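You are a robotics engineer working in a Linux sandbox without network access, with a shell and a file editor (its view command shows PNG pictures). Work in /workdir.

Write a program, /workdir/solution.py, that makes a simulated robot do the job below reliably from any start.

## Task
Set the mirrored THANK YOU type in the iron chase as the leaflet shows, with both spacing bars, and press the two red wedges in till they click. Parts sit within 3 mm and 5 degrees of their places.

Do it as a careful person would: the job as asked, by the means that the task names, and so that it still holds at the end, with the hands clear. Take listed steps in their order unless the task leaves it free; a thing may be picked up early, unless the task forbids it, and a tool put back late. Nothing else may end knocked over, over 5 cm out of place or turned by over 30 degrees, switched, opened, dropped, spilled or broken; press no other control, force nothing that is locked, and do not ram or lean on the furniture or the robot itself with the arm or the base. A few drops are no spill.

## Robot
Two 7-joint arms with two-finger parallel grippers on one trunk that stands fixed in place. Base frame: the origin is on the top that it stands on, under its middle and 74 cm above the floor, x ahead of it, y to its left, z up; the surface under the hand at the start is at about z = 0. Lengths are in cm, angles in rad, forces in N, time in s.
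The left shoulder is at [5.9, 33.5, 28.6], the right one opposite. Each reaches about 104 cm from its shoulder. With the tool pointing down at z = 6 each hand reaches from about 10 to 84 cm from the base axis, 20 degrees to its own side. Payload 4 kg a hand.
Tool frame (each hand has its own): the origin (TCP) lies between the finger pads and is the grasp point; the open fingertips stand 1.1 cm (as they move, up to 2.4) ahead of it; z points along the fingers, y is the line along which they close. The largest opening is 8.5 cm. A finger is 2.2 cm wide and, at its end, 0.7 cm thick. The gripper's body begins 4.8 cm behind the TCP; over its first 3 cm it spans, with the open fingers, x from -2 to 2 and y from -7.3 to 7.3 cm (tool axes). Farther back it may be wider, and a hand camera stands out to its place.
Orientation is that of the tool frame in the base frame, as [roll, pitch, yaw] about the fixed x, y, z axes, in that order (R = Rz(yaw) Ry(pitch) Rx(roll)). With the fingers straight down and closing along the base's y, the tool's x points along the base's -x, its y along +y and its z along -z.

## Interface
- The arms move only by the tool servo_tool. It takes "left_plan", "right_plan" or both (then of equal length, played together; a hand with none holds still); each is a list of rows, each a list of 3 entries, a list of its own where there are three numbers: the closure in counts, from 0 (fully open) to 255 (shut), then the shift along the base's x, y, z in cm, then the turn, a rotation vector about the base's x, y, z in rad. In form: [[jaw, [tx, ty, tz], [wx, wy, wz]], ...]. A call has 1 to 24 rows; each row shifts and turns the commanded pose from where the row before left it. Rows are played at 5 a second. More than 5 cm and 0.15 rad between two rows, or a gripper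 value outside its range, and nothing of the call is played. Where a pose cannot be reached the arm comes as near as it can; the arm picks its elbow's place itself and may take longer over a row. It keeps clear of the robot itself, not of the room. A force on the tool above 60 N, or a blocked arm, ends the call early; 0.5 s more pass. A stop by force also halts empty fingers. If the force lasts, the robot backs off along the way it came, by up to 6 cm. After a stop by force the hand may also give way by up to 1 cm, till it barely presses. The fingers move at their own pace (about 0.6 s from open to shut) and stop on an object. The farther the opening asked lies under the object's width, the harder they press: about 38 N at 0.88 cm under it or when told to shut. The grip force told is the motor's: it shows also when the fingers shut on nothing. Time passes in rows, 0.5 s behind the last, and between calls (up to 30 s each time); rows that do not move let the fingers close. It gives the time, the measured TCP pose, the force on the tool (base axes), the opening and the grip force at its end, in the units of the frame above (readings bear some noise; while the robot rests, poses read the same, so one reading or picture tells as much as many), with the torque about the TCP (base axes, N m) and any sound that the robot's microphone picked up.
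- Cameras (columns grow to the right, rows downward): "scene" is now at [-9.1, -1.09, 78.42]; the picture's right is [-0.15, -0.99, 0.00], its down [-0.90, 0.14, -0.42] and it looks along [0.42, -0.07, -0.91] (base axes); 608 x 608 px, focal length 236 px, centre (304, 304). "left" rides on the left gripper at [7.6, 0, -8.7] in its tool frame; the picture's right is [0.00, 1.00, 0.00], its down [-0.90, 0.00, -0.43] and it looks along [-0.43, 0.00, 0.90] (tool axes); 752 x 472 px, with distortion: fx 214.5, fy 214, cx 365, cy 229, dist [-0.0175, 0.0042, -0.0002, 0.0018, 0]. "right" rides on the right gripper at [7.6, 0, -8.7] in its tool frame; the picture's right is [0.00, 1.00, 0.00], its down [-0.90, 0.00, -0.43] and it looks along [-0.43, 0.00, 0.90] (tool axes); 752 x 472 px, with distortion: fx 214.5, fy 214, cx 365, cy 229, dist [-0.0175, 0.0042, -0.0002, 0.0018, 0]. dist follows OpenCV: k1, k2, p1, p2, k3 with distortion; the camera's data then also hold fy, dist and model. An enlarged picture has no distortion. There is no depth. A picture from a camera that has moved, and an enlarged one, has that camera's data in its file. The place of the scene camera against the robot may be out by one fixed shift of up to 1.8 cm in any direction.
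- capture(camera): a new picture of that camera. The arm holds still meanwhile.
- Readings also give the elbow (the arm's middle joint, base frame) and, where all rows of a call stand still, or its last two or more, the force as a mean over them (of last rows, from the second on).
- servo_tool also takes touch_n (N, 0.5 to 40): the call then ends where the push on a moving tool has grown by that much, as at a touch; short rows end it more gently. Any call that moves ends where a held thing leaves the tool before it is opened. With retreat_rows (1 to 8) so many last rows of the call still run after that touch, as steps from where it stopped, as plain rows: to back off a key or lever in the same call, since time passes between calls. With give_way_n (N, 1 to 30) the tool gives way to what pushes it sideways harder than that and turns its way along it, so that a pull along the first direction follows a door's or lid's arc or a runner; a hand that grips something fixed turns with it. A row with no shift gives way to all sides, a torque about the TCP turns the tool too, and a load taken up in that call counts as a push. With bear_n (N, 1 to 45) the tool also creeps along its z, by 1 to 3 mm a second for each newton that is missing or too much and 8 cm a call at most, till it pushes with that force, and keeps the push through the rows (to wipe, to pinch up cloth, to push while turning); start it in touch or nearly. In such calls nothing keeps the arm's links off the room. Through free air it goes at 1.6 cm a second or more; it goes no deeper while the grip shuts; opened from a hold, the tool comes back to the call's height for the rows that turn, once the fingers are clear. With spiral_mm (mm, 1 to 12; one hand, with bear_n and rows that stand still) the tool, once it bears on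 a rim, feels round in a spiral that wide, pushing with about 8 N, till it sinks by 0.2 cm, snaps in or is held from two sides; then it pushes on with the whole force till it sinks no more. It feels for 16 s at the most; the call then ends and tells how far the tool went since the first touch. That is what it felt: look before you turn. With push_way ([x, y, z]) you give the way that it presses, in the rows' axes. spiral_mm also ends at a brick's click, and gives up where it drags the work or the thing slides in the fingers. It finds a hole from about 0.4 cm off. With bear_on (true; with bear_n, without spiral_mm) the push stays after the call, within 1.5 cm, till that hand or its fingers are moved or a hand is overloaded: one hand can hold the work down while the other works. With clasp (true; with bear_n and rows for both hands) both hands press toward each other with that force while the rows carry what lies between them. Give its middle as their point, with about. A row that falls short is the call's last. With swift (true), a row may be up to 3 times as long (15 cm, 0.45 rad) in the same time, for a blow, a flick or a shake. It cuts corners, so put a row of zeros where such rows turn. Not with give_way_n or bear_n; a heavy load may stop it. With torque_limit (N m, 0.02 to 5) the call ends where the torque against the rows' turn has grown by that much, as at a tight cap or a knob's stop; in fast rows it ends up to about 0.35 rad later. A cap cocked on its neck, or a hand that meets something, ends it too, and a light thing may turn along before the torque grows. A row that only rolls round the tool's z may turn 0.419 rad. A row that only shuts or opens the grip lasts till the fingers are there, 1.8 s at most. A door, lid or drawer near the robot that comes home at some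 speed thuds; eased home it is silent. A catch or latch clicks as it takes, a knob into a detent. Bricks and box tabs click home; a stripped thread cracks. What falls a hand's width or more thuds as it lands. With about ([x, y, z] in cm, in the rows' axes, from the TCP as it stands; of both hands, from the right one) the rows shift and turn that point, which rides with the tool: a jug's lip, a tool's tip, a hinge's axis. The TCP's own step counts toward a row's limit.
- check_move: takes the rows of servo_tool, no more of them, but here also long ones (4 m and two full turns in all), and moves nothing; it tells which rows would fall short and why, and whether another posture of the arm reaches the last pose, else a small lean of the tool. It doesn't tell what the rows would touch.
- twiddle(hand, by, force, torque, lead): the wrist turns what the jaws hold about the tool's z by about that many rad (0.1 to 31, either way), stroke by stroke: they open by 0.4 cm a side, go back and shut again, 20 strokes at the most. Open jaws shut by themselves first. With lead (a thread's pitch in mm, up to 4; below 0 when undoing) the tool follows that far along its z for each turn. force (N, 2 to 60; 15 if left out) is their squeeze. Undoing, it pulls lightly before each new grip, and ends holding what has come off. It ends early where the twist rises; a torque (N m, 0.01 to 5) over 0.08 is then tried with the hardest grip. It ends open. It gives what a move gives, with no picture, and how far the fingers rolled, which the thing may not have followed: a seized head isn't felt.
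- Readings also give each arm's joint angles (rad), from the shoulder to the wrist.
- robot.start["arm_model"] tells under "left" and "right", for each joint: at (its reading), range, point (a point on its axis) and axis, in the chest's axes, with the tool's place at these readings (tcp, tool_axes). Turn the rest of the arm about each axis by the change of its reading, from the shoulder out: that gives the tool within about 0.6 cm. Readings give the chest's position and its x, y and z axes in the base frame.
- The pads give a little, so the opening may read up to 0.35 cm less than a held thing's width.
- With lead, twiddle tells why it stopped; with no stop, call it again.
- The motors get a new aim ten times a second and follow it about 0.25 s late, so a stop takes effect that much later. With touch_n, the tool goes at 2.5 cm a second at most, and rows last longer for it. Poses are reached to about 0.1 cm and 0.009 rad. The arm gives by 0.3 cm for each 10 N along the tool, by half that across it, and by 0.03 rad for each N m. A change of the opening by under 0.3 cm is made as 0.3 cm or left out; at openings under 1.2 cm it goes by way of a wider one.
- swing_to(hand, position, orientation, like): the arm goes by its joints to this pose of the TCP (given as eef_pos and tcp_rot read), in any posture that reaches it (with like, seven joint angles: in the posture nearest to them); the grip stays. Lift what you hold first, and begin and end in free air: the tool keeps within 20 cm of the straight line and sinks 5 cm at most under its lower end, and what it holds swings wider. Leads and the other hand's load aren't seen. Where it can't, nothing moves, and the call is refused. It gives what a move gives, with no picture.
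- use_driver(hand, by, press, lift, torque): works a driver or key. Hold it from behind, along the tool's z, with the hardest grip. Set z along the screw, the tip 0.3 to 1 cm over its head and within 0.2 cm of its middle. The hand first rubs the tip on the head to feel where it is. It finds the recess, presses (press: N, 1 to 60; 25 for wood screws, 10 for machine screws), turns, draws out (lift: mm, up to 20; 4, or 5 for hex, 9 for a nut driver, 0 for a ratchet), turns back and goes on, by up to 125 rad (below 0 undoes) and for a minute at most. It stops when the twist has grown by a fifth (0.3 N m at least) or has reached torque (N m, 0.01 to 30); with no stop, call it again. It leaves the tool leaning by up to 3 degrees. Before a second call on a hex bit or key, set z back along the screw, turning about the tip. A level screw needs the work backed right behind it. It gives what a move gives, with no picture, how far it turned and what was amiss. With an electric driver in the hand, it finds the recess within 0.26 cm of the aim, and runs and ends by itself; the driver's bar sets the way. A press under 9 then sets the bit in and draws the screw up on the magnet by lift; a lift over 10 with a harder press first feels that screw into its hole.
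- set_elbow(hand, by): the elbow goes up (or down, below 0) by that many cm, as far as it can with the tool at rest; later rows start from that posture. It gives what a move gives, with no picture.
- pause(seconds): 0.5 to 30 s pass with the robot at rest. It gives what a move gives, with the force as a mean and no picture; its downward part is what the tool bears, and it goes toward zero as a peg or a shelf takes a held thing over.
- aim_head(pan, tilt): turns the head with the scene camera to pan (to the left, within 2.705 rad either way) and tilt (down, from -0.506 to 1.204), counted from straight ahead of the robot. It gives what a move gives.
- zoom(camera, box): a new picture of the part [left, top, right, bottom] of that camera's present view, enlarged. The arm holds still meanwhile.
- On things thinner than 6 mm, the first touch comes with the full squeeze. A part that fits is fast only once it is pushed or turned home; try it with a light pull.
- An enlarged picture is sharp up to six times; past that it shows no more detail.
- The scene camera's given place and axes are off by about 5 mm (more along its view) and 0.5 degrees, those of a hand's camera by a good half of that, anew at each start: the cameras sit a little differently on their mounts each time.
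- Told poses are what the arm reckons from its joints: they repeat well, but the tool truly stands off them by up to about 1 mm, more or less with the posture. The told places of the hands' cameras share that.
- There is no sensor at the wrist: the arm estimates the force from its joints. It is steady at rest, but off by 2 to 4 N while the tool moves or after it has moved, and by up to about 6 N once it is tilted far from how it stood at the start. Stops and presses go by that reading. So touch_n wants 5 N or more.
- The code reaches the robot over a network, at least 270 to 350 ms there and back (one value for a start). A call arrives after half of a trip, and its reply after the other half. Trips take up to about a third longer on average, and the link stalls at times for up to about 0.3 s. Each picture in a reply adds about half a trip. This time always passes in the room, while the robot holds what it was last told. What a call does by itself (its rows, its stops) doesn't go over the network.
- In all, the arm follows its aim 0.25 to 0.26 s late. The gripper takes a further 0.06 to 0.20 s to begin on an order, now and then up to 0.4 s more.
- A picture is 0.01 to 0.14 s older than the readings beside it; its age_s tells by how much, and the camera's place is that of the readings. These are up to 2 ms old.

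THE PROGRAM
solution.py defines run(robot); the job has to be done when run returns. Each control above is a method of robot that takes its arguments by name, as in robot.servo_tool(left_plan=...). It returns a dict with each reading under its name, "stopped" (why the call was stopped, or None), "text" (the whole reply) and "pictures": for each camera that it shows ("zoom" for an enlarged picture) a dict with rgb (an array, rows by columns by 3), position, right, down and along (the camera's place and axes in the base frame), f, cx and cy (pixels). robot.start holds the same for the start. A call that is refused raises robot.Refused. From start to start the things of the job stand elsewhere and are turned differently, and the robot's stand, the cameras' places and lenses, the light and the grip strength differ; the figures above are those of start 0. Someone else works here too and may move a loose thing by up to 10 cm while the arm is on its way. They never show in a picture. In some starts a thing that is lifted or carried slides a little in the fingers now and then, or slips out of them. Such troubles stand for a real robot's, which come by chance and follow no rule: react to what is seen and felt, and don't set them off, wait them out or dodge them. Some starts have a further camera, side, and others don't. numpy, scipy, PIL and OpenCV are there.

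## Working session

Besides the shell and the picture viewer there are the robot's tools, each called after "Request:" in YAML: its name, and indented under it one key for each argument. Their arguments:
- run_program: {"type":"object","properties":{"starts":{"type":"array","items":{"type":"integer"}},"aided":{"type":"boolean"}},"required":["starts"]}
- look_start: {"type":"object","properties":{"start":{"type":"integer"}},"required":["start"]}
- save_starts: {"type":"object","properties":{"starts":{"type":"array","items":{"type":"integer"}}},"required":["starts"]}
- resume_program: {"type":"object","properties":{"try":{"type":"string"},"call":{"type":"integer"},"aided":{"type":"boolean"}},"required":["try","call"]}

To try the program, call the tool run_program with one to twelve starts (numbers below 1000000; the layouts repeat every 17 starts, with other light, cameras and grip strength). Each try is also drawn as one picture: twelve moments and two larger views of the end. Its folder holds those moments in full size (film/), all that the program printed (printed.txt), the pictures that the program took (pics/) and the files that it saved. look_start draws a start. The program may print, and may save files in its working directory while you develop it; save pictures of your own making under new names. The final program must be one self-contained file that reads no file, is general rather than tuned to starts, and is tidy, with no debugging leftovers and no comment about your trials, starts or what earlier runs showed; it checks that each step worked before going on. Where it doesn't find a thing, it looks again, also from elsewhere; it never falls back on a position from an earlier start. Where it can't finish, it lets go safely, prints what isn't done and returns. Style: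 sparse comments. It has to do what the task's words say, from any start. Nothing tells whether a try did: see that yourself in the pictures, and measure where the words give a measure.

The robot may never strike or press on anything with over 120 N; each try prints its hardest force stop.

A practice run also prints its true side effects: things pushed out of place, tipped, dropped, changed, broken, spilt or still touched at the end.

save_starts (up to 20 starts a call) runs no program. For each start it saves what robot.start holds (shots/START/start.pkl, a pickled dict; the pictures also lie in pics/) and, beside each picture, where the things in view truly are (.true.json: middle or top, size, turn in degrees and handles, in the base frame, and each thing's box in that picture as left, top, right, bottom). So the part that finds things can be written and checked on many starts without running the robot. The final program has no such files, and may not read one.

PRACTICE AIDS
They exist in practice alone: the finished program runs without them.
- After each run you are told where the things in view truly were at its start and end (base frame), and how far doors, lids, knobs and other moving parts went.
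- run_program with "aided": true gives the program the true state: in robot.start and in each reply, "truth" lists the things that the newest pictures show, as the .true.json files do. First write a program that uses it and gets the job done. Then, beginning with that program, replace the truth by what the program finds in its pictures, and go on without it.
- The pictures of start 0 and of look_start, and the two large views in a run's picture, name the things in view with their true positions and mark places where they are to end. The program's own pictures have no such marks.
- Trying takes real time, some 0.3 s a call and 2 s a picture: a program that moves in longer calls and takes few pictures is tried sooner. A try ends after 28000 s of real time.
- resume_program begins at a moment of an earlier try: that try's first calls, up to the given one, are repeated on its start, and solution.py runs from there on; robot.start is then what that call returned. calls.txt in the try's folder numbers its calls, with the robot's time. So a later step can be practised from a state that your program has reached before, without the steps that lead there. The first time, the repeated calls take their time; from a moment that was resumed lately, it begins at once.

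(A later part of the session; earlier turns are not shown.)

View /workdir/ov0.png

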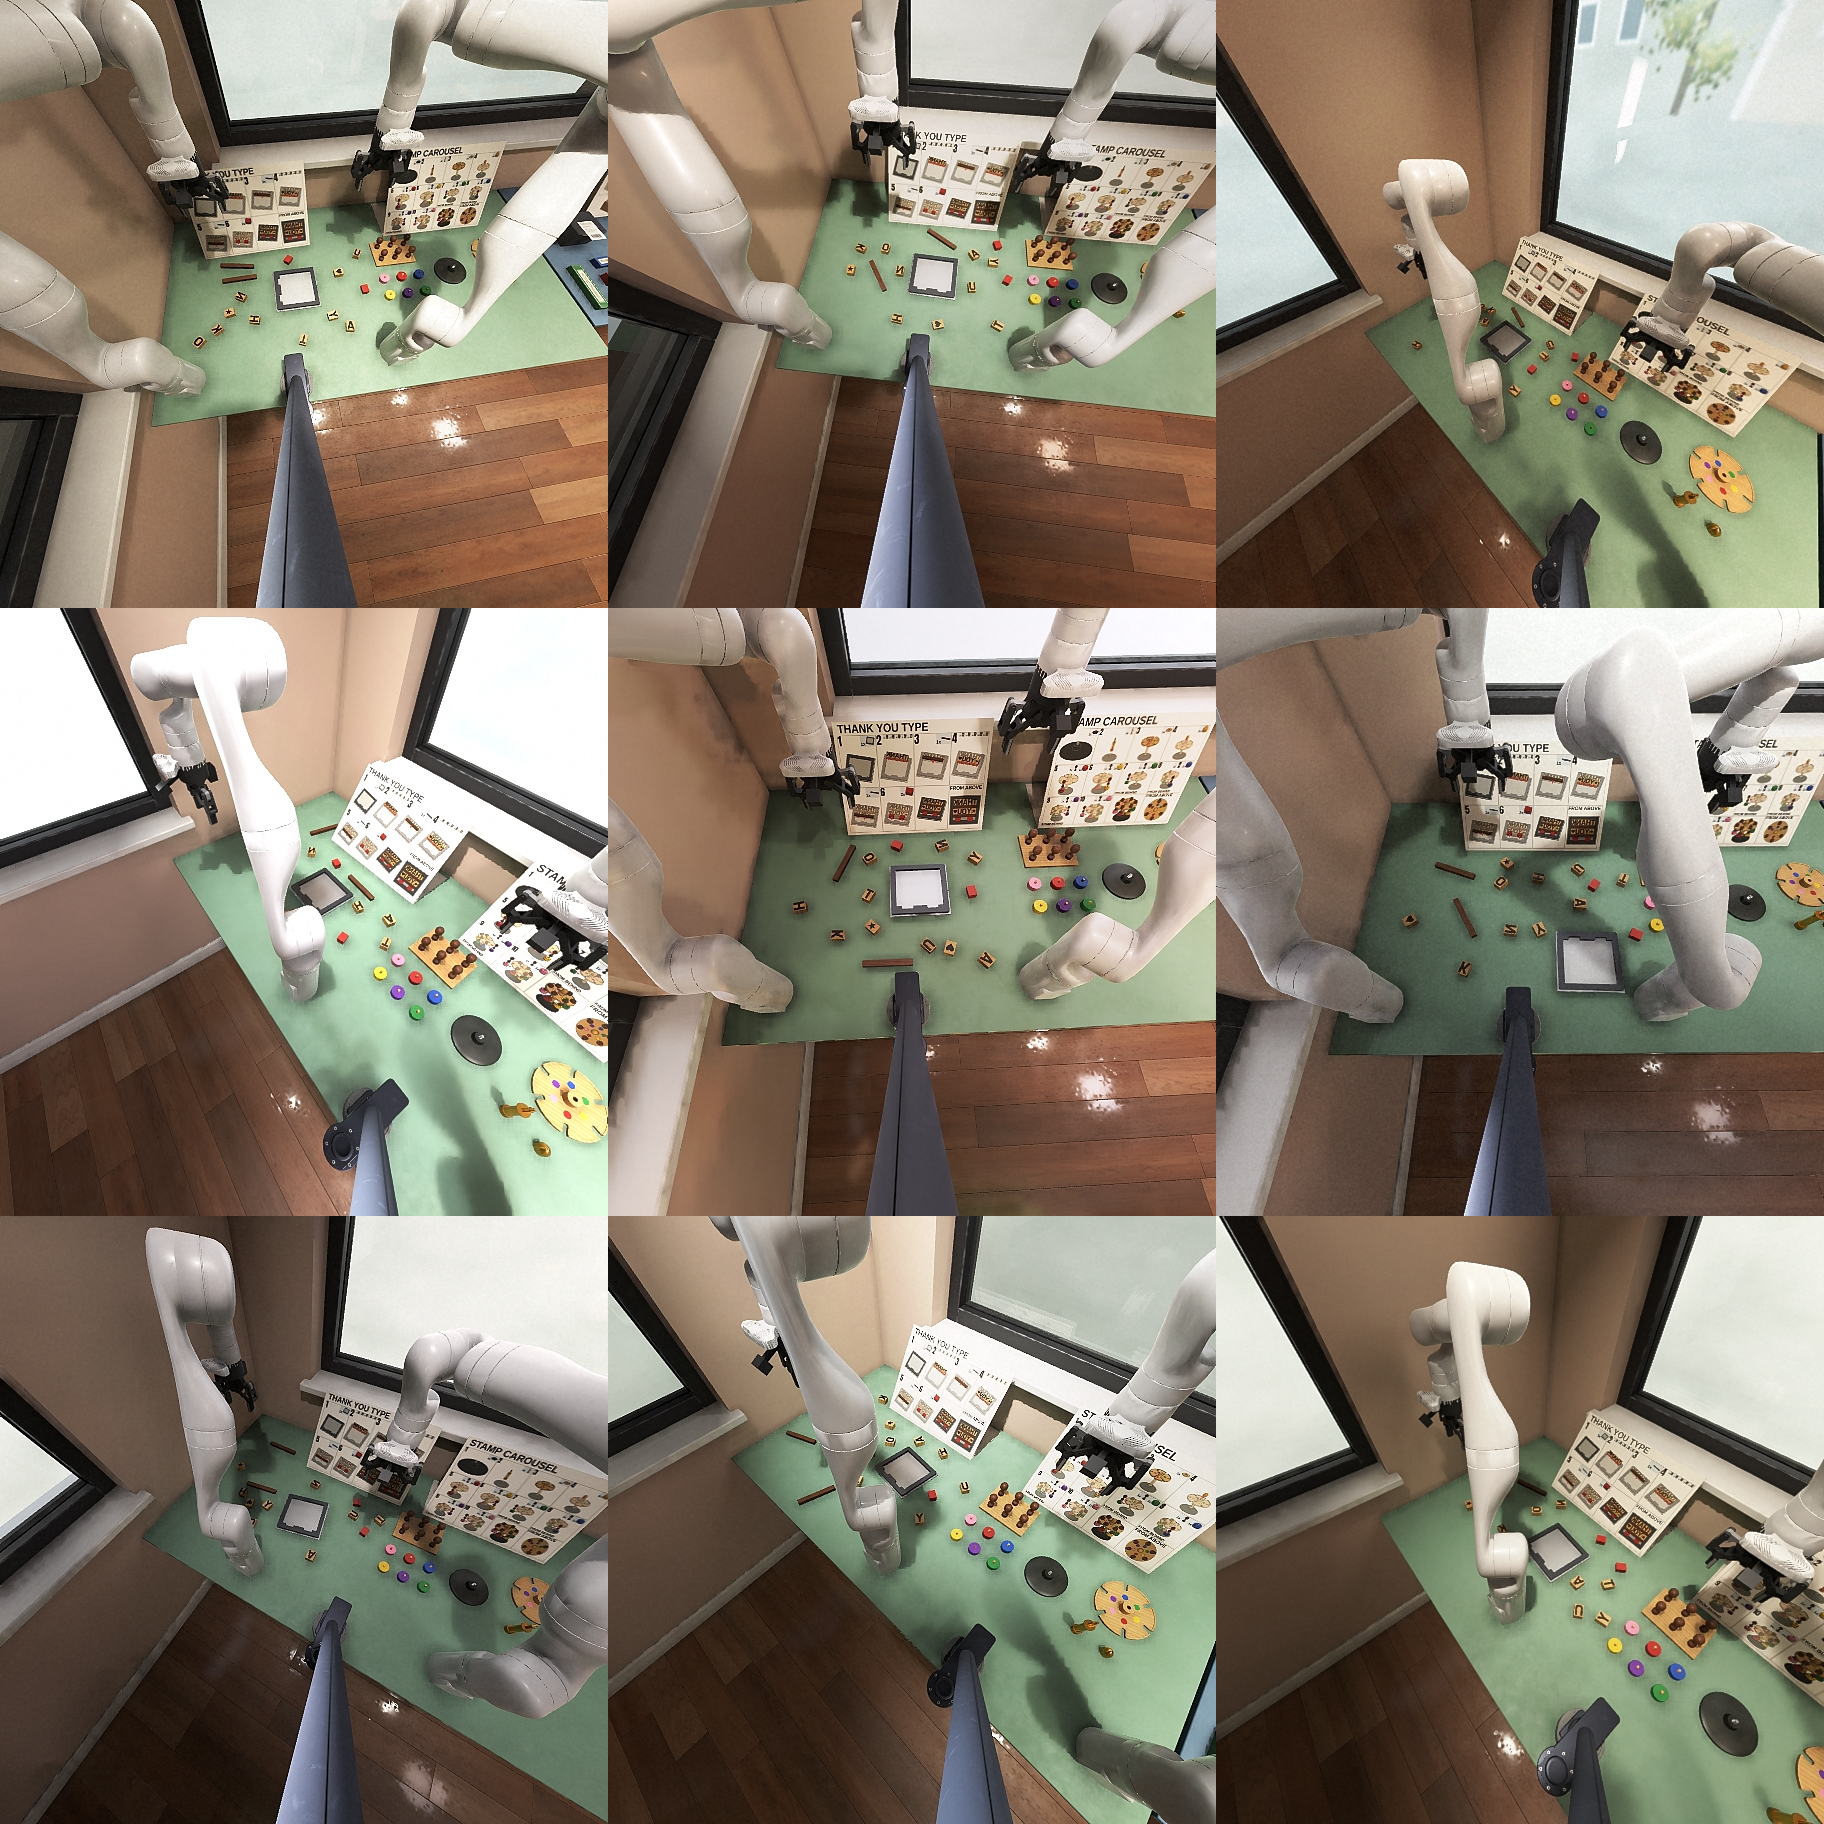

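View /workdir/ov1.png

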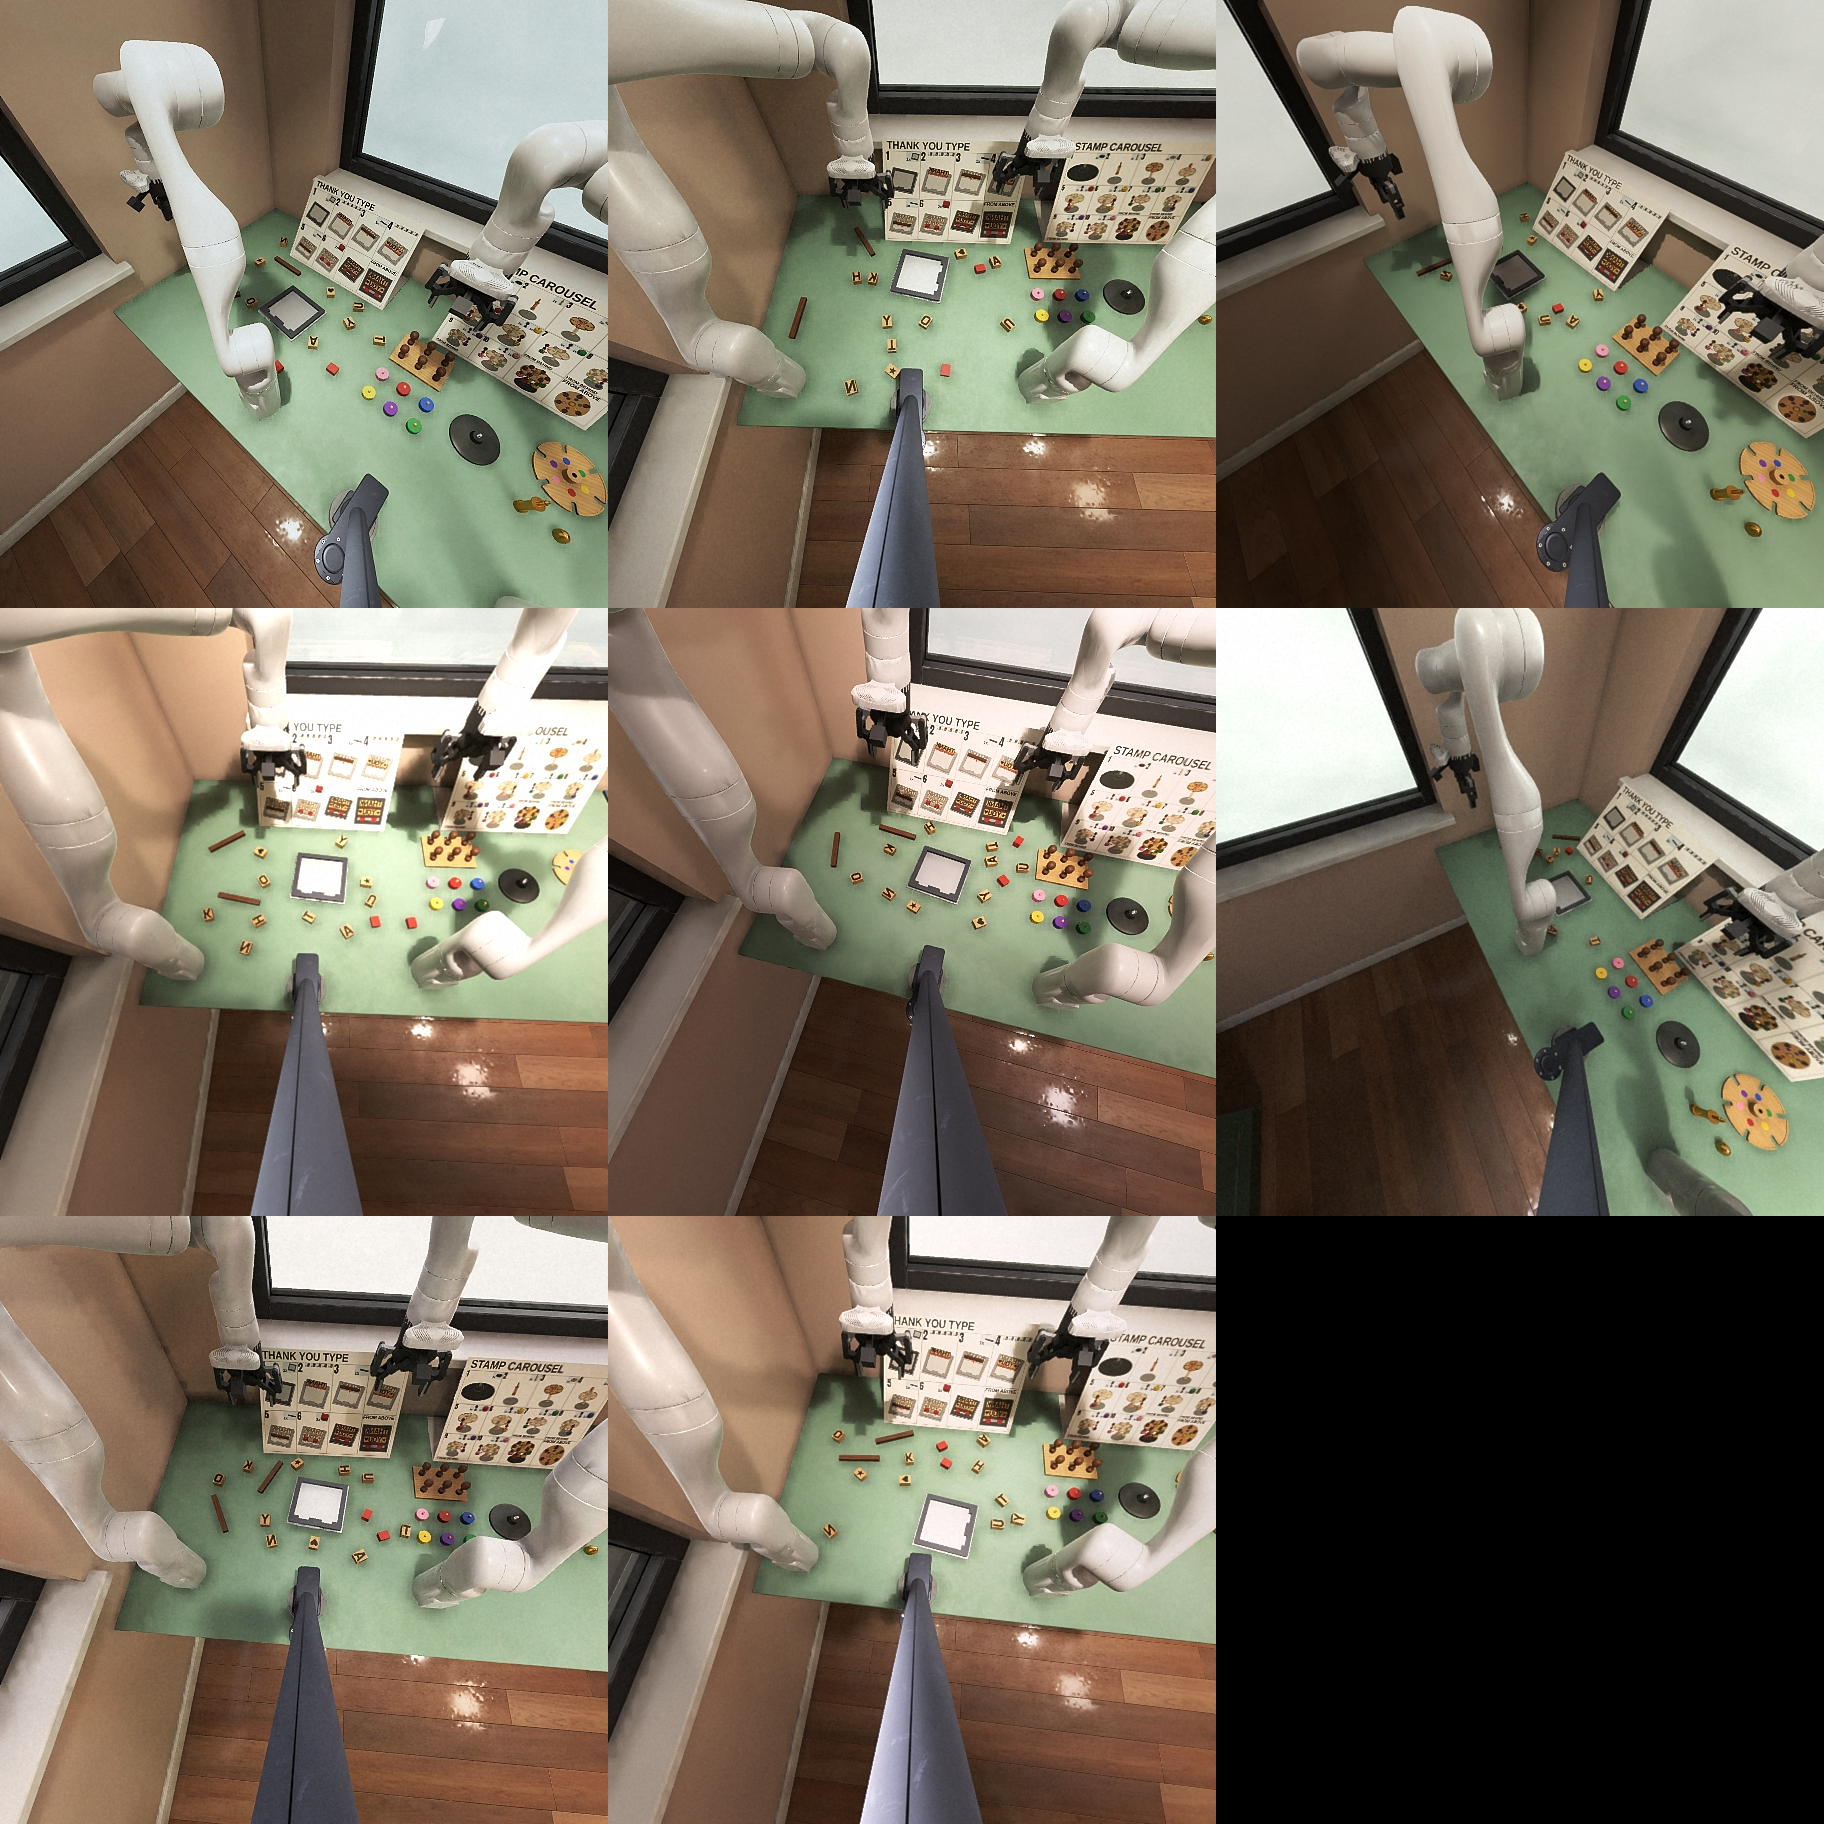

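```bash
cd /workdir; cat > solution.py <<'E'
import numpy as np, pickle, json
def run(robot):
    s=robot.start
    print(json.dumps(s.get('truth'))[:6000])
    r=robot.zoom(camera='scene', box=[215,105,395,235])
    print(r['text'])
    print({k:(v if k!='rgb' else v.shape) for k,v in r['pictures']['zoom'].items()})
    robot.zoom(camera='scene', box=[230,125,310,180])
    robot.zoom(camera='scene', box=[305,125,385,180])
    robot.zoom(camera='scene', box=[230,175,310,230])
    robot.zoom(camera='scene', box=[305,175,385,230])
    robot.zoom(camera='scene', box=[265,240,355,325])
    r=robot.servo_tool(left_plan=[[0,[-1,-4,0],[0,0,0]]]*5)
    print(r['text'])
    print(r.keys(), r['pictures'].keys())
    r=robot.capture(camera='left')
    r=robot.zoom(camera='left', box=[270,0,470,160])
    print({k:(v if k!='rgb' else v.shape) for k,v in r['pictures']['zoom'].items()})
    r=robot.zoom(camera='left', box=[200,150,530,400])
    r=robot.zoom(camera='left', box=[0,0,752,472])
    print({k:(v if k!='rgb' else v.shape) for k,v in r['pictures']['zoom'].items()})
    print(r['text'])
E
```

```text
(no output)
```

Request:
run_program:
  starts: [4]
  aided: true

```text
start 4: the program ran to its end; ended at 7 s after 11 calls; force stops 0; side effects: none; picture: runs/002_start4/film.png
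truly, at the start (base frame, cm): iron chase middle [33.2, -4.5, 0.9], turned -90.0 degrees; letter t block middle [31.6, 9.8, 1.2], turned -120.0 degrees; letter h block middle [28.9, 28.7, 1.2], turned -170.0 degrees; letter a block middle [11.7, -20.6, 1.2], turned 134.0 degrees; letter n block middle [47.8, -12.3, 1.2], turned -162.0 degrees; letter k block middle [20.1, 17.8, 1.2], turned -1.0 degrees; star block middle [22.0, 8.6, 1.2], turned 136.0 degrees; letter y block middle [42.8, -21.8, 1.2], turned -42.0 degrees; letter o block middle [44.0, 9.7, 1.2], turned 33.0 degrees; letter u block middle [16.1, -5.9, 1.2], turned 133.0 degrees; heart block middle [15.2, -11.5, 1.2], turned 71.0 degrees; spacing bar middle [12.2, 4.8, 0.7], turned -91.0 degrees; spacing bar middle [43.3, 17.2, 0.7], turned 158.0 degrees; red wedge middle [48.3, 1.4, 1.1], turned 61.0 degrees; red wedge middle [31.5, -19.2, 1.1], turned -172.0 degrees; leaflet middle [63.4, -4.5, 13.3], turned -90.0 degrees
truly, at the end (base frame, cm): iron chase middle [33.2, -4.5, 0.9], turned -90.0 degrees; letter t block middle [31.6, 9.8, 1.2], turned -120.0 degrees; letter h block middle [28.9, 28.7, 1.2], turned -170.0 degrees; letter a block middle [11.7, -20.6, 1.2], turned 134.0 degrees; letter n block middle [47.8, -12.3, 1.2], turned -162.0 degrees; letter k block middle [20.1, 17.8, 1.2], turned -1.0 degrees; star block middle [22.0, 8.6, 1.2], turned 136.0 degrees; letter y block middle [42.8, -21.8, 1.2], turned -42.0 degrees; letter o block middle [44.0, 9.7, 1.2], turned 33.0 degrees; letter u block middle [16.1, -5.9, 1.2], turned 133.0 degrees; heart block middle [15.2, -11.5, 1.2], turned 71.0 degrees; spacing bar middle [12.2, 4.8, 0.7], turned -91.0 degrees; spacing bar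 middle [43.3, 17.2, 0.7], turned 158.0 degrees; red wedge middle [48.3, 1.4, 1.1], turned 61.0 degrees; red wedge middle [31.5, -19.2, 1.1], turned -172.0 degrees; leaflet middle [63.4, -4.5, 13.3], turned -90.0 degrees
.3]}, {"name": "red wedge", "centre": [48.3, 1.4, 1.1], "size": [3.0, 2.4, 2.2], "yaw": 61.0, "tilt": 0, "foot_top_z": [0.0, 2.2]}, {"name": "red wedge", "centre": [31.5, -19.2, 1.1], "size": [3.0, 2.4, 2.2], "yaw": -172.0, "tilt": 0, "foot_top_z": [0.0, 2.2]}, {"name": "leaflet", "centre": [63.4, -4.5, 13.3], "size": [42.0, 19.3, 26.5], "yaw": -90.0, "tilt": 0, "foot_top_z": [0.0, 26.5]}]
3.38 times; it has an f, cx and cy of its own
{'position': array([-9.15, -0.33, 78.34]), 'right': array([-0.0479, -0.9989,  0.    ]), 'down': array([-0.9105,  0.0436, -0.4111]), 'along': array([ 0.4106, -0.0197, -0.9116]), 'f': 1027.3, 'cx': 300.6, 'cy': 756.6, 'age_s': 0.028, 'rgb': (608, 608, 3)}
time: 5.2
left_eef_pos: [38.24, -4.27, 24.58]
left_tcp_rot: [3.141, 0.0, -3.141]
left_force: [1.2, 0.3, 0.8]
left_moment: [-0.09, 0.18, 0.0]
left_grip_width: 8.52
left_finger_force: 0.1
left_joint angles: [0.454, 0.578, -0.682, 1.401, 0.367, 1.29, 1.983]
left_elbow: [26.7, 23.71, 64.01]
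right_eef_pos: [47.09, -27.15, 34.45]
right_tcp_rot: [3.142, 0.002, 3.141]
right_force: [0.3, 0.0, -0.1]
right_moment: [0.02, 0.05, -0.05]
right_grip_width: 8.52
right_finger_force: 0.0
right_joint angles: [-0.641, 0.534, -1.314, 1.424, 0.515, 1.569, 2.506]
right_elbow: [22.09, -46.29, 65.1]
left joints allow a turn about the tool's z of: [1.571, -6.283]
chest position: [-0.01, 0.0, 28.59]
chest axes: [[1.0, 0.0, 0.0], [0.0, 1.0, 0.0], [0.0, 0.0, 1.0]]
head pan, tilt: [-0.047, 1.147]
dict_keys(['stopped', 'text', 'time', 'left_eef_pos', 'left_tcp_rot', 'left_force', 'left_moment', 'left_grip_width', 'left_finger_force', 'left_joint angles', 'left_elbow', 'right_eef_pos', 'right_tcp_rot', 'right_force', 'right_moment', 'right_grip_width', 'right_finger_force', 'right_joint angles', 'right_elbow', "left joints allow a turn about the tool's z of", 'chest position', 'chest axes', 'head pan, tilt', 'truth', 'pictures']) dict_keys([])
{'position': array([30.52, -4.3 , 33.35]), 'right': array([-4.0e-04,  1.0e+00,  1.2e-03]), 'down': array([ 9.030e-01, -1.000e-04,  4.299e-01]), 'along': array([ 0.4299,  0.0012, -0.9029]), 'f': 615.6, 'cx': 363.4, 'cy': 670.3, 'age_s': 0.053, 'rgb': (472, 752, 3)}
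{'position': array([30.52, -4.3 , 33.34]), 'right': array([-4.0e-04,  1.0e+00,  1.2e-03]), 'down': array([ 9.030e-01, -1.000e-04,  4.298e-01]), 'along': array([ 0.4298,  0.0012, -0.9029]), 'f': 210.5, 'cx': 369.0, 'cy': 228.4, 'age_s': 0.031, 'rgb': (472, 752, 3)}
0.98 times; it has an f, cx and cy of its own
```

```bash
cd /workdir; ls -R runs/002_start4 | head -60; cat runs/002_start4/calls.txt; head -c 3000 runs/002_start4/printed.txt
```

```text
runs/002_start4:
calls.txt
film
film.png
pics
printed.txt
solution.py

runs/002_start4/film:
00_0s.png
01_0s.png
02_0s.png
03_5s.png
04_5s.png
05_5s.png
06_5s.png
07_5s.png
08_5s.png
09_7s.png
10_7s.png
11_7s.png

runs/002_start4/pics:
000_left.json
000_left.png
000_right.json
000_right.png
000_scene.json
000_scene.png
001_zoom.json
001_zoom.png
002_zoom.json
002_zoom.png
003_zoom.json
003_zoom.png
004_zoom.json
004_zoom.png
005_zoom.json
005_zoom.png
006_zoom.json
006_zoom.png
009_left.json
009_left.png
010_zoom.json
010_zoom.png
011_zoom.json
011_zoom.png
012_zoom.json
012_zoom.png
1 0.2 s zoom
2 0.7 s zoom
3 1.1 s zoom
4 1.6 s zoom
5 2.0 s zoom
6 2.5 s zoom
7 5.2 s servo_tool
8 5.5 s capture
9 5.9 s zoom
10 6.4 s zoom
11 6.9 s zoom
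[{"name": "iron chase", "centre": [33.2, -4.5, 0.9], "size": [16.8, 16.2, 1.8], "yaw": -90.0, "tilt": 0, "foot_top_z": [0.0, 1.8]}, {"name": "letter t block", "centre": [31.6, 9.8, 1.2], "size": [2.4, 3.4, 2.3], "yaw": -120.0, "tilt": 0, "foot_top_z": [0.0, 2.3]}, {"name": "letter h block", "centre": [28.9, 28.7, 1.2], "size": [2.6, 3.4, 2.3], "yaw": -170.0, "tilt": 0, "foot_top_z": [0.0, 2.3]}, {"name": "letter a block", "centre": [11.7, -20.6, 1.2], "size": [2.8, 3.4, 2.3], "yaw": 134.0, "tilt": 0, "foot_top_z": [0.0, 2.3]}, {"name": "letter n block", "centre": [47.8, -12.3, 1.2], "size": [2.7, 3.4, 2.3], "yaw": -162.0, "tilt": 0, "foot_top_z": [0.0, 2.3]}, {"name": "letter k block", "centre": [20.1, 17.8, 1.2], "size": [2.5, 3.4, 2.3], "yaw": -1.0, "tilt": 0, "foot_top_z": [0.0, 2.3]}, {"name": "star block", "centre": [22.0, 8.6, 1.2], "size": [2.5, 3.4, 2.3], "yaw": 136.0, "tilt": 0, "foot_top_z": [0.0, 2.3]}, {"name": "letter y block", "centre": [42.8, -21.8, 1.2], "size": [2.8, 3.4, 2.3], "yaw": -42.0, "tilt": 0, "foot_top_z": [0.0, 2.3]}, {"name": "letter o block", "centre": [44.0, 9.7, 1.2], "size": [2.6, 3.4, 2.3], "yaw": 33.0, "tilt": 0, "foot_top_z": [0.0, 2.3]}, {"name": "letter u block", "centre": [16.1, -5.9, 1.2], "size": [2.4, 3.4, 2.3], "yaw": 133.0, "tilt": 0, "foot_top_z": [0.0, 2.3]}, {"name": "heart block", "centre": [15.2, -11.5, 1.2], "size": [2.6, 3.4, 2.3], "yaw": 71.0, "tilt": 0, "foot_top_z": [0.0, 2.3]}, {"name": "spacing bar", "centre": [12.2, 4.8, 0.7], "size": [12.9, 1.6, 1.3], "yaw": -91.0, "tilt": 0, "foot_top_z": [0.0, 1.3]}, {"name": "spacing bar", "centre": [43.3, 17.2, 0.7], "size": [12.9, 1.6, 1.3], "yaw": 158.0, "tilt": 0, "foot_top_z": [0.0, 1.3]}, {"name": "red wedge", "centre": [48.3, 1.4, 1.1], "size": [3.0, 2.4, 2.2], "yaw": 61.0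, "tilt": 0, "foot_top_z": [0.0, 2.2]}, {"name": "red wedge", "centre": [31.5, -19.2, 1.1], "size": [3.0, 2.4, 2.2], "yaw": -172.0, "tilt": 0, "foot_top_z": [0.0, 2.2]}, {"name": "leaflet", "centre": [63.4, -4.5, 13.3], "size": [42.0, 19.3, 26.5], "yaw": -90.0, "tilt": 0, "foot_top_z": [0.0, 26.5]}]
3.38 times; it has an f, cx and cy of its own
{'position': array([-9.15, -0.33, 78.34]), 'right': array([-0.0479, -0.9989,  0.    ]), 'down': array([-0.9105,  0.0436, -0.4111]), 'along': array([ 0.4106, -0.0197, -0.9116]), 'f': 1027.3, 'cx': 300.6, 'cy': 756.6, 'age_s': 0.028, 'rgb': (608, 608, 3)}
time: 5.2
left_eef_pos: [38.24, -4.27, 24.58]
left_tcp_rot: [3.141, 0.0, -3.141]
left_force: [1.2, 0.3, 0.8]
left_moment: [-0.09, 0.18, 0.0]
left_grip_width: 8.52
left_finger_force: 0.1
left_joint angles: [0.454, 0.578, -0.682, 1.401, 0.367, 1.29, 1.983]
left_elbow: [26.7, 23.71, 64.01]
right_eef_pos: [47.09, -27.15, 34.45]
right_tcp_rot: [3.142, 0.002, 3.141]
right_force: [0.3, 0.0, -0.1]
right_moment: [0.02, 0.05, -0.05]
right_grip_width: 8.52
right_finger_force: 0.0
right_joint angles: [-0.641, 0.534, -1.314, 1.424, 0.515, 1.569, 2.506]
right_elbow: [22.09, -46.29, 65.1]
left joints all
```

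View /workdir/runs/002_start4/pics/001_zoom.png

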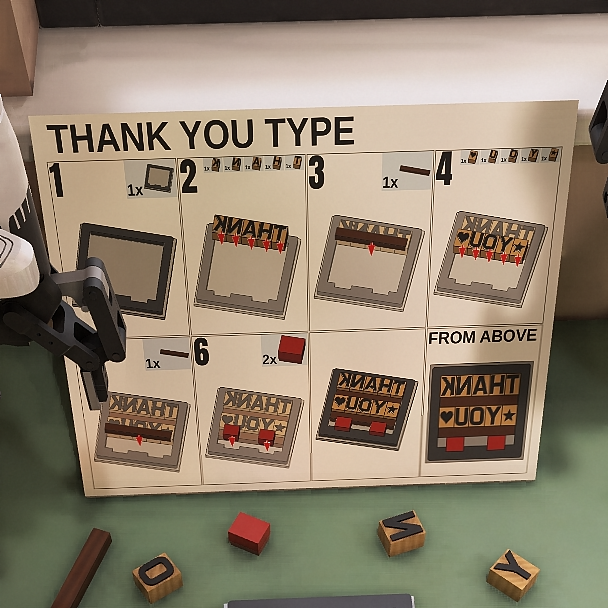

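```bash
cd /workdir/runs/002_start4/pics; python3 -c "
import cv2,numpy as np
a=[cv2.imread(f'00{i}_zoom.png') for i in (2,3,4,5)]
cv2.imwrite('/workdir/t.png',np.vstack([np.hstack(a[:2]),np.hstack(a[2:])]))"
```

```text
(no output)
```

View /workdir/t.png

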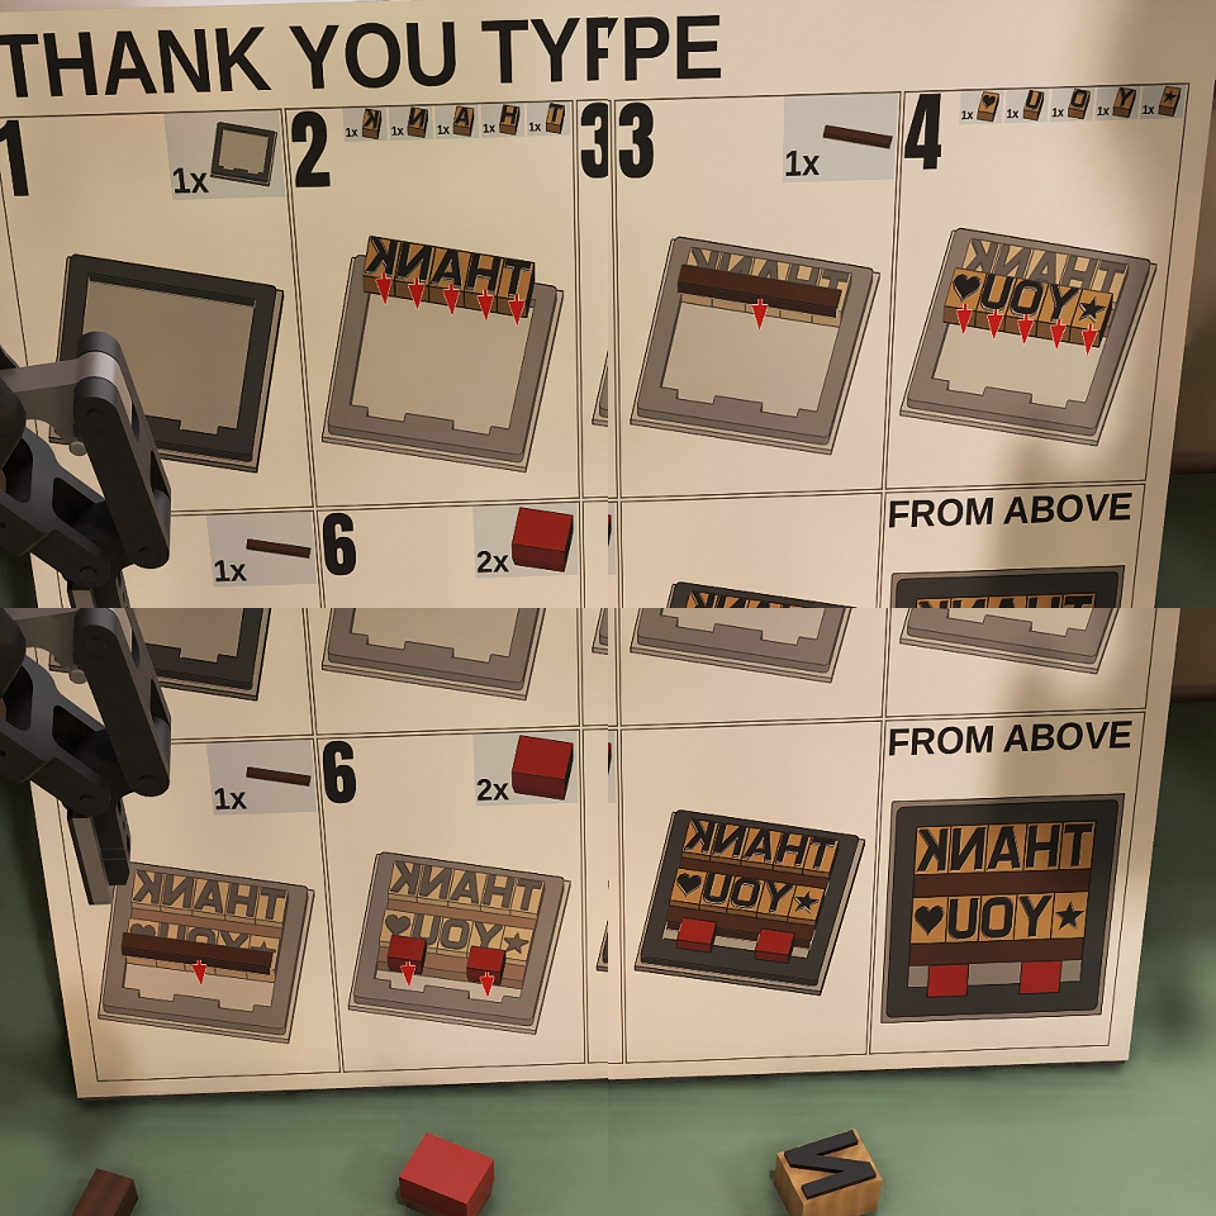

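View /workdir/runs/002_start4/pics/010_zoom.png

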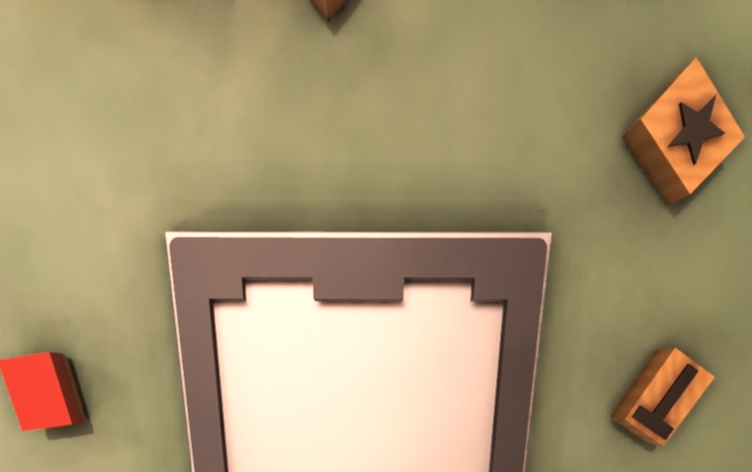

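View /workdir/runs/002_start4/film.png

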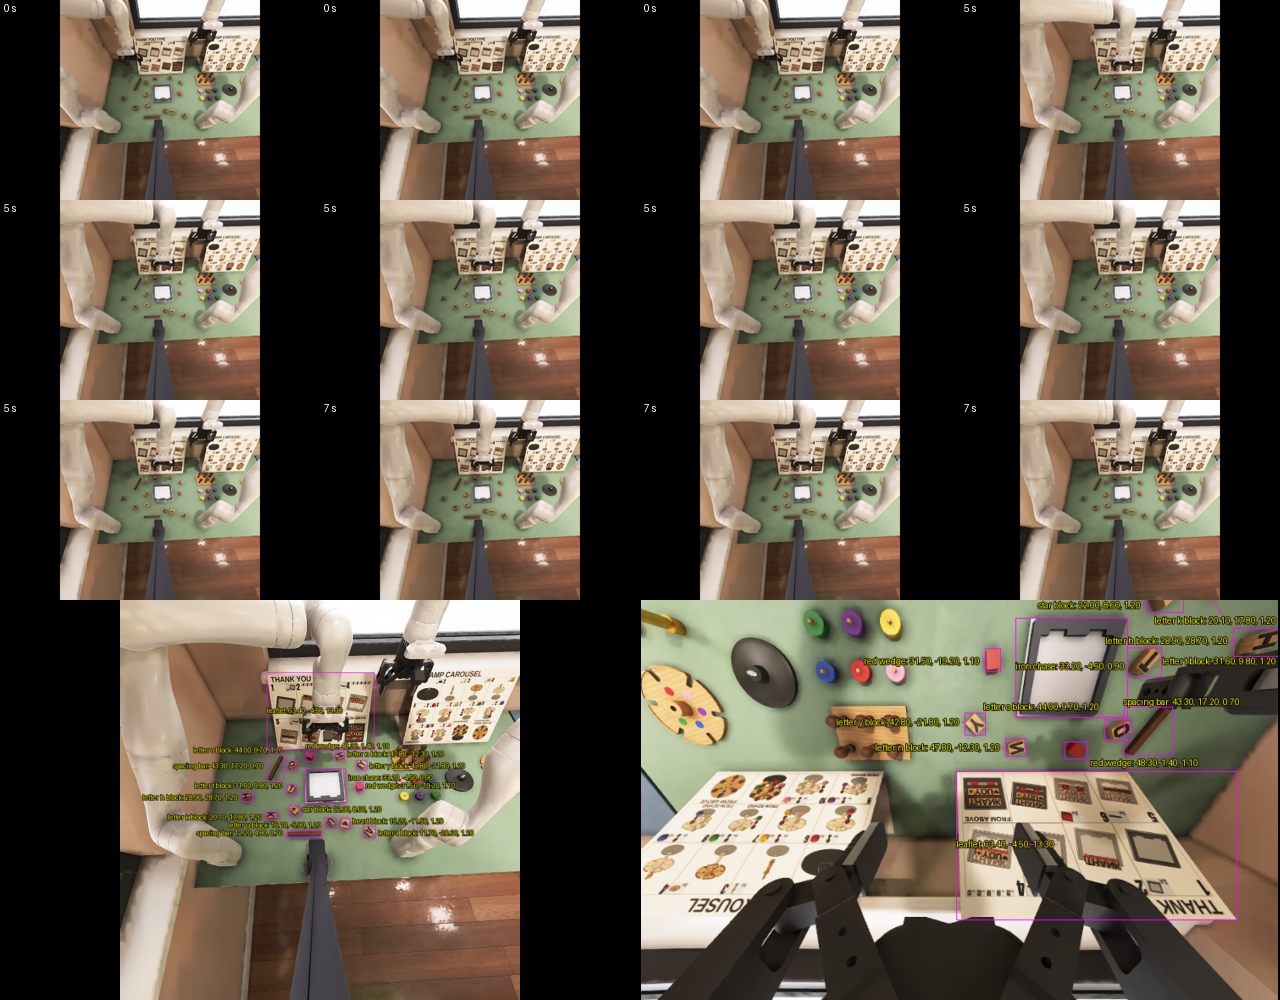

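```bash
cd /workdir; mkdir -p dev; cat > dev/xlib.py <<'E'
import numpy as np, pickle, json, cv2, math
from scipy.spatial.transform import Rotation as Rot
def down(yaw, pitch=0.0):
    """tool down; tool x (camera side) at heading yaw; pitch about tool y"""
    c,s=math.cos(yaw),math.sin(yaw)
    R=np.array([[c,s,0],[s,-c,0],[0,0,-1.]])
    return R@Rot.from_rotvec([0,pitch,0]).as_matrix()
class X:
    def __init__(s,robot):
        s.r=robot; s.last=robot.start; s.jaw={'left':0,'right':0}; s.log=[]
    def pose(s,h):
        return np.array(s.last[h+'_eef_pos']),Rot.from_euler('xyz',s.last[h+'_tcp_rot']).as_matrix()
    def rows(s,h,p,R,step=3.,turn=.14,jaw=None):
        p0,R0=s.pose(h)
        d=np.array(p,float)-p0; w=Rot.from_matrix(R@R0.T).as_rotvec() if R is not None else np.zeros(3)
        n=max(1,int(np.ceil(max(np.linalg.norm(d)/step,np.linalg.norm(w)/turn))))
        return [[s.jaw[h],(d/n).tolist(),(w/n).tolist()]]*n
    def play(s,h,rows,**k):
        for i in range(0,len(rows),24):
            s.last=s.r.servo_tool(**{h+'_plan':rows[i:i+24]},**k)
            if s.last['stopped']: print('STOP',s.last['stopped']); break
        return s.last
    def go(s,h,p,R=None,step=3.,**k):
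        return s.play(h,s.rows(h,p,R,step),**k)
    def rel(s,h,d,step=1.,**k):
        d=np.array(d,float); n=max(1,int(np.ceil(np.linalg.norm(d)/step)))
        return s.play(h,[[s.jaw[h],(d/n).tolist(),[0,0,0]]]*n,**k)
    def grip(s,h,j):
        s.jaw[h]=int(j); return s.play(h,[[s.jaw[h],[0,0,0],[0,0,0]]])
    def zoom(s,h,box,tag=''):
        r=s.r.zoom(camera=h,box=[int(round(b)) for b in box]); p=r['pictures']['zoom']
        s.log.append(dict(tag=tag,cam=h,pic=p,truth=r.get('truth'),read={k:v for k,v in s.last.items() if k not in('pictures','truth','arm_model')}))
        return p
    def zoom_at(s,h,P,half,tag=''):
        p,R=s.pose(h); c=p+R@[7.6,0,-8.7]; q=R.T@(np.array(P)-c)
        u=q[1]; v=q@[-.903,0,-.43]; w=q@[-.43,0,.903]
        x,y=365+214.5*u/w,229+214*v/w; r=214.5*half/w
        box=[max(0,x-r*1.59),max(0,y-r),min(752,x+r*1.59),min(472,y+r)]
        return s.zoom(h,box,tag)
    def save(s,n='log.pkl'):
        pickle.dump(s.log,open(n,'wb'))
    def show(s,h,tag=''):
        l=s.last; print(tag,'t',l['time'],l[h+'_eef_pos'],l[h+'_tcp_rot'],'F',l[h+'_force'],'w',l[h+'_grip_width'],l[h+'_finger_force'],l['stopped'], [x for x in l['text'].split('\n') if 'sound' in x or 'click' in x or 'heard' in x])
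E
cat > dev/e1.py <<'E'
def run(robot):
    x=X(robot); h='left'
    C=np.array([33.2,-4.5,1.8])
    for yaw in (math.pi,math.pi*1.5,math.pi*.5+.05):
        u=np.array([math.cos(yaw),math.sin(yaw),0])
        if yaw<2: x.go(h,x.pose(h)[0],down(math.pi))
        x.go(h,C-u*4+[0,0,10],down(yaw)); x.show(h)
        x.zoom_at(h,C,11,'chase')
        x.go(h,C-u*0+[0,0,4],down(yaw)); x.show(h)
        for a in(-1,1):
          for b in(-1,1):
            x.zoom_at(h,C+[a*6,b*6,0],3.5,'corner')
    x.go(h,C+[0,0,10],down(math.pi))
    for P in ([31.6,9.8,1.2],[31.5,-19.2,1.1],[44,9.7,1.2]):
        P=np.array(P)
        x.go(h,P+[0,0,8],down(math.pi))
        x.go(h,P+[0,0,4],down(math.pi))
        x.zoom_at(h,P,3,'part')
        x.go(h,P+[0,0,8],down(math.pi))
    x.zoom(h,[200,200,530,410])
    for j in (100,150,255):
        x.grip(h,j); x.show(h,j); x.zoom(h,[285,240,445,340])
    x.save()
E
cat dev/xlib.py dev/e1.py > solution.py
```

```text
(no output)
```

Request:
run_program:
  starts: [4]
  aided: true

```text
start 4: the program ran to its end; ended at 49 s after 42 calls; force stops 0; side effects: none; picture: runs/003_start4/film.png
truly, at the start (base frame, cm): iron chase middle [33.2, -4.5, 0.9], turned -90.0 degrees; letter t block middle [31.6, 9.8, 1.2], turned -120.0 degrees; letter h block middle [28.9, 28.7, 1.2], turned -170.0 degrees; letter a block middle [11.7, -20.6, 1.2], turned 134.0 degrees; letter n block middle [47.8, -12.3, 1.2], turned -162.0 degrees; letter k block middle [20.1, 17.8, 1.2], turned -1.0 degrees; star block middle [22.0, 8.6, 1.2], turned 136.0 degrees; letter y block middle [42.8, -21.8, 1.2], turned -42.0 degrees; letter o block middle [44.0, 9.7, 1.2], turned 33.0 degrees; letter u block middle [16.1, -5.9,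 1.2], turned 133.0 degrees; heart block middle [15.2, -11.5, 1.2], turned 71.0 degrees; spacing bar middle [12.2, 4.8, 0.7], turned -91.0 degrees; spacing bar middle [43.3, 17.2, 0.7], turned 158.0 degrees; red wedge middle [48.3, 1.4, 1.1], turned 61.0 degrees; red wedge middle [31.5, -19.2, 1.1], turned -172.0 degrees; leaflet middle [63.4, -4.5, 13.3], turned -90.0 degrees
truly, at the end (base frame, cm): iron chase middle [33.2, -4.5, 0.9], turned -90.0 degrees; letter t block middle [31.6, 9.8, 1.2], turned -120.0 degrees; letter h block middle [28.9, 28.7, 1.2], turned -170.0 degrees; letter a block middle [11.7, -20.6, 1.2], turned 134.0 degrees; letter n block middle [47.8, -12.3, 1.2], turned -162.0 degrees; letter k block middle [20.1, 17.8, 1.2], turned -1.0 degrees; star block middle [22.0, 8.6, 1.2], turned 136.0 degrees; letter y block middle [42.8, -21.8, 1.2], turned -42.0 degrees; letter o block middle [44.0, 9.7, 1.2], turned 33.0 degrees; letter u block middle [16.1, -5.9, 1.2], turned 133.0 degrees; heart block middle [15.2, -11.5, 1.2], turned 71.0 degrees; spacing bar middle [12.2, 4.8, 0.7], turned -91.0 degrees; spacing bar middle [43.3, 17.2, 0.7], turned 158.0 degrees; red wedge middle [48.3, 1.4, 1.1], turned 61.0 degrees; red wedge middle [31.5, -19.2, 1.1], turned -172.0 degrees; leaflet middle [63.4, -4.5, 13.3], turned -90.0 degrees
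 t 2.5 [37.2, -4.44, 11.8] [3.138, 0.0, -3.14] F [1.3, -0.3, 0.7] w 8.52 0.1 None []
 t 4.3 [33.18, -4.52, 5.83] [3.14, 0.002, -3.142] F [0.4, -0.4, 0.4] w 8.52 0.0 None []
 t 9.5 [33.22, -0.58, 11.86] [-3.135, -0.005, -1.576] F [0.0, 0.5, 0.3] w 8.52 0.0 None []
 t 11.5 [33.18, -4.53, 5.77] [3.138, 0.007, -1.571] F [-0.3, 0.5, 0.1] w 8.52 0.0 None []
 t 19.5 [33.43, -8.47, 11.82] [-3.14, -0.003, 1.616] F [1.3, -0.9, 0.1] w 8.52 0.1 None []
 t 21.4 [33.1, -4.53, 5.77] [3.141, -0.003, 1.62] F [0.9, -0.4, -0.1] w 8.52 0.2 None []
100 t 44.6 [43.96, 9.72, 9.15] [-3.141, 0.007, -3.136] F [-0.1, -0.3, -0.3] w 5.24 0.1 None []
150 t 46.5 [43.96, 9.72, 9.15] [-3.141, 0.007, -3.136] F [0.0, -0.4, -0.2] w 3.52 0.1 None []
255 t 48.4 [43.96, 9.72, 9.14] [-3.141, 0.007, -3.136] F [-0.1, -0.3, -0.3] w 0.0 31.7 None []
```

```bash
cd /workdir; ls runs/003_start4; cat > dev/mont.py <<'E'
import sys,cv2,numpy as np
def mont(ims,cols,out,scale=1):
    h=max(i.shape[0] for i in ims); w=max(i.shape[1] for i in ims)
    ims=[cv2.copyMakeBorder(i if i.ndim==3 else cv2.cvtColor(i,8),0,h-i.shape[0],0,w-i.shape[1],0) for i in ims]
    while len(ims)%cols: ims.append(np.zeros_like(ims[0]))
    g=np.vstack([np.hstack(ims[i:i+cols]) for i in range(0,len(ims),cols)])
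    if scale!=1: g=cv2.resize(g,None,fx=scale,fy=scale,interpolation=cv2.INTER_AREA)
    cv2.imwrite(out,g)
if __name__=='__main__':
    mont([cv2.imread(f) for f in sys.argv[3:]],int(sys.argv[1]),'/workdir/t.png',float(sys.argv[2]))
E
python3 -c "
import pickle,sys; sys.path.insert(0,'dev')
from mont import mont
L=pickle.load(open('runs/003_start4/log.pkl','rb'))
print([(l['tag'],l['pic']['f']) for l in L])
I=[l['pic']['rgb'][...,::-1] for l in L]
mont([I[i] for i in (0,1,2,3,5,10)],2,'t.png')
mont([I[i] for i in (15,16,17,18,20,21)],2,'t2.png')
"
```

```text
calls.txt
film
film.png
log.pkl
pics
printed.txt
solution.py
[('chase', 386.4), ('corner', 800.5), ('corner', 810.2), ('corner', 1148.6), ('corner', 1157.3), ('chase', 389.4), ('corner', 803.7), ('corner', 1157.3), ('corner', 791.0), ('corner', 1135.2), ('chase', 386.4), ('corner', 1122.5), ('corner', 790.4), ('corner', 1156.2), ('corner', 810.2), ('part', 1141.8), ('part', 1155.1), ('part', 1155.1), ('', 471.7), ('', 999.4), ('', 999.4), ('', 999.4)]
```

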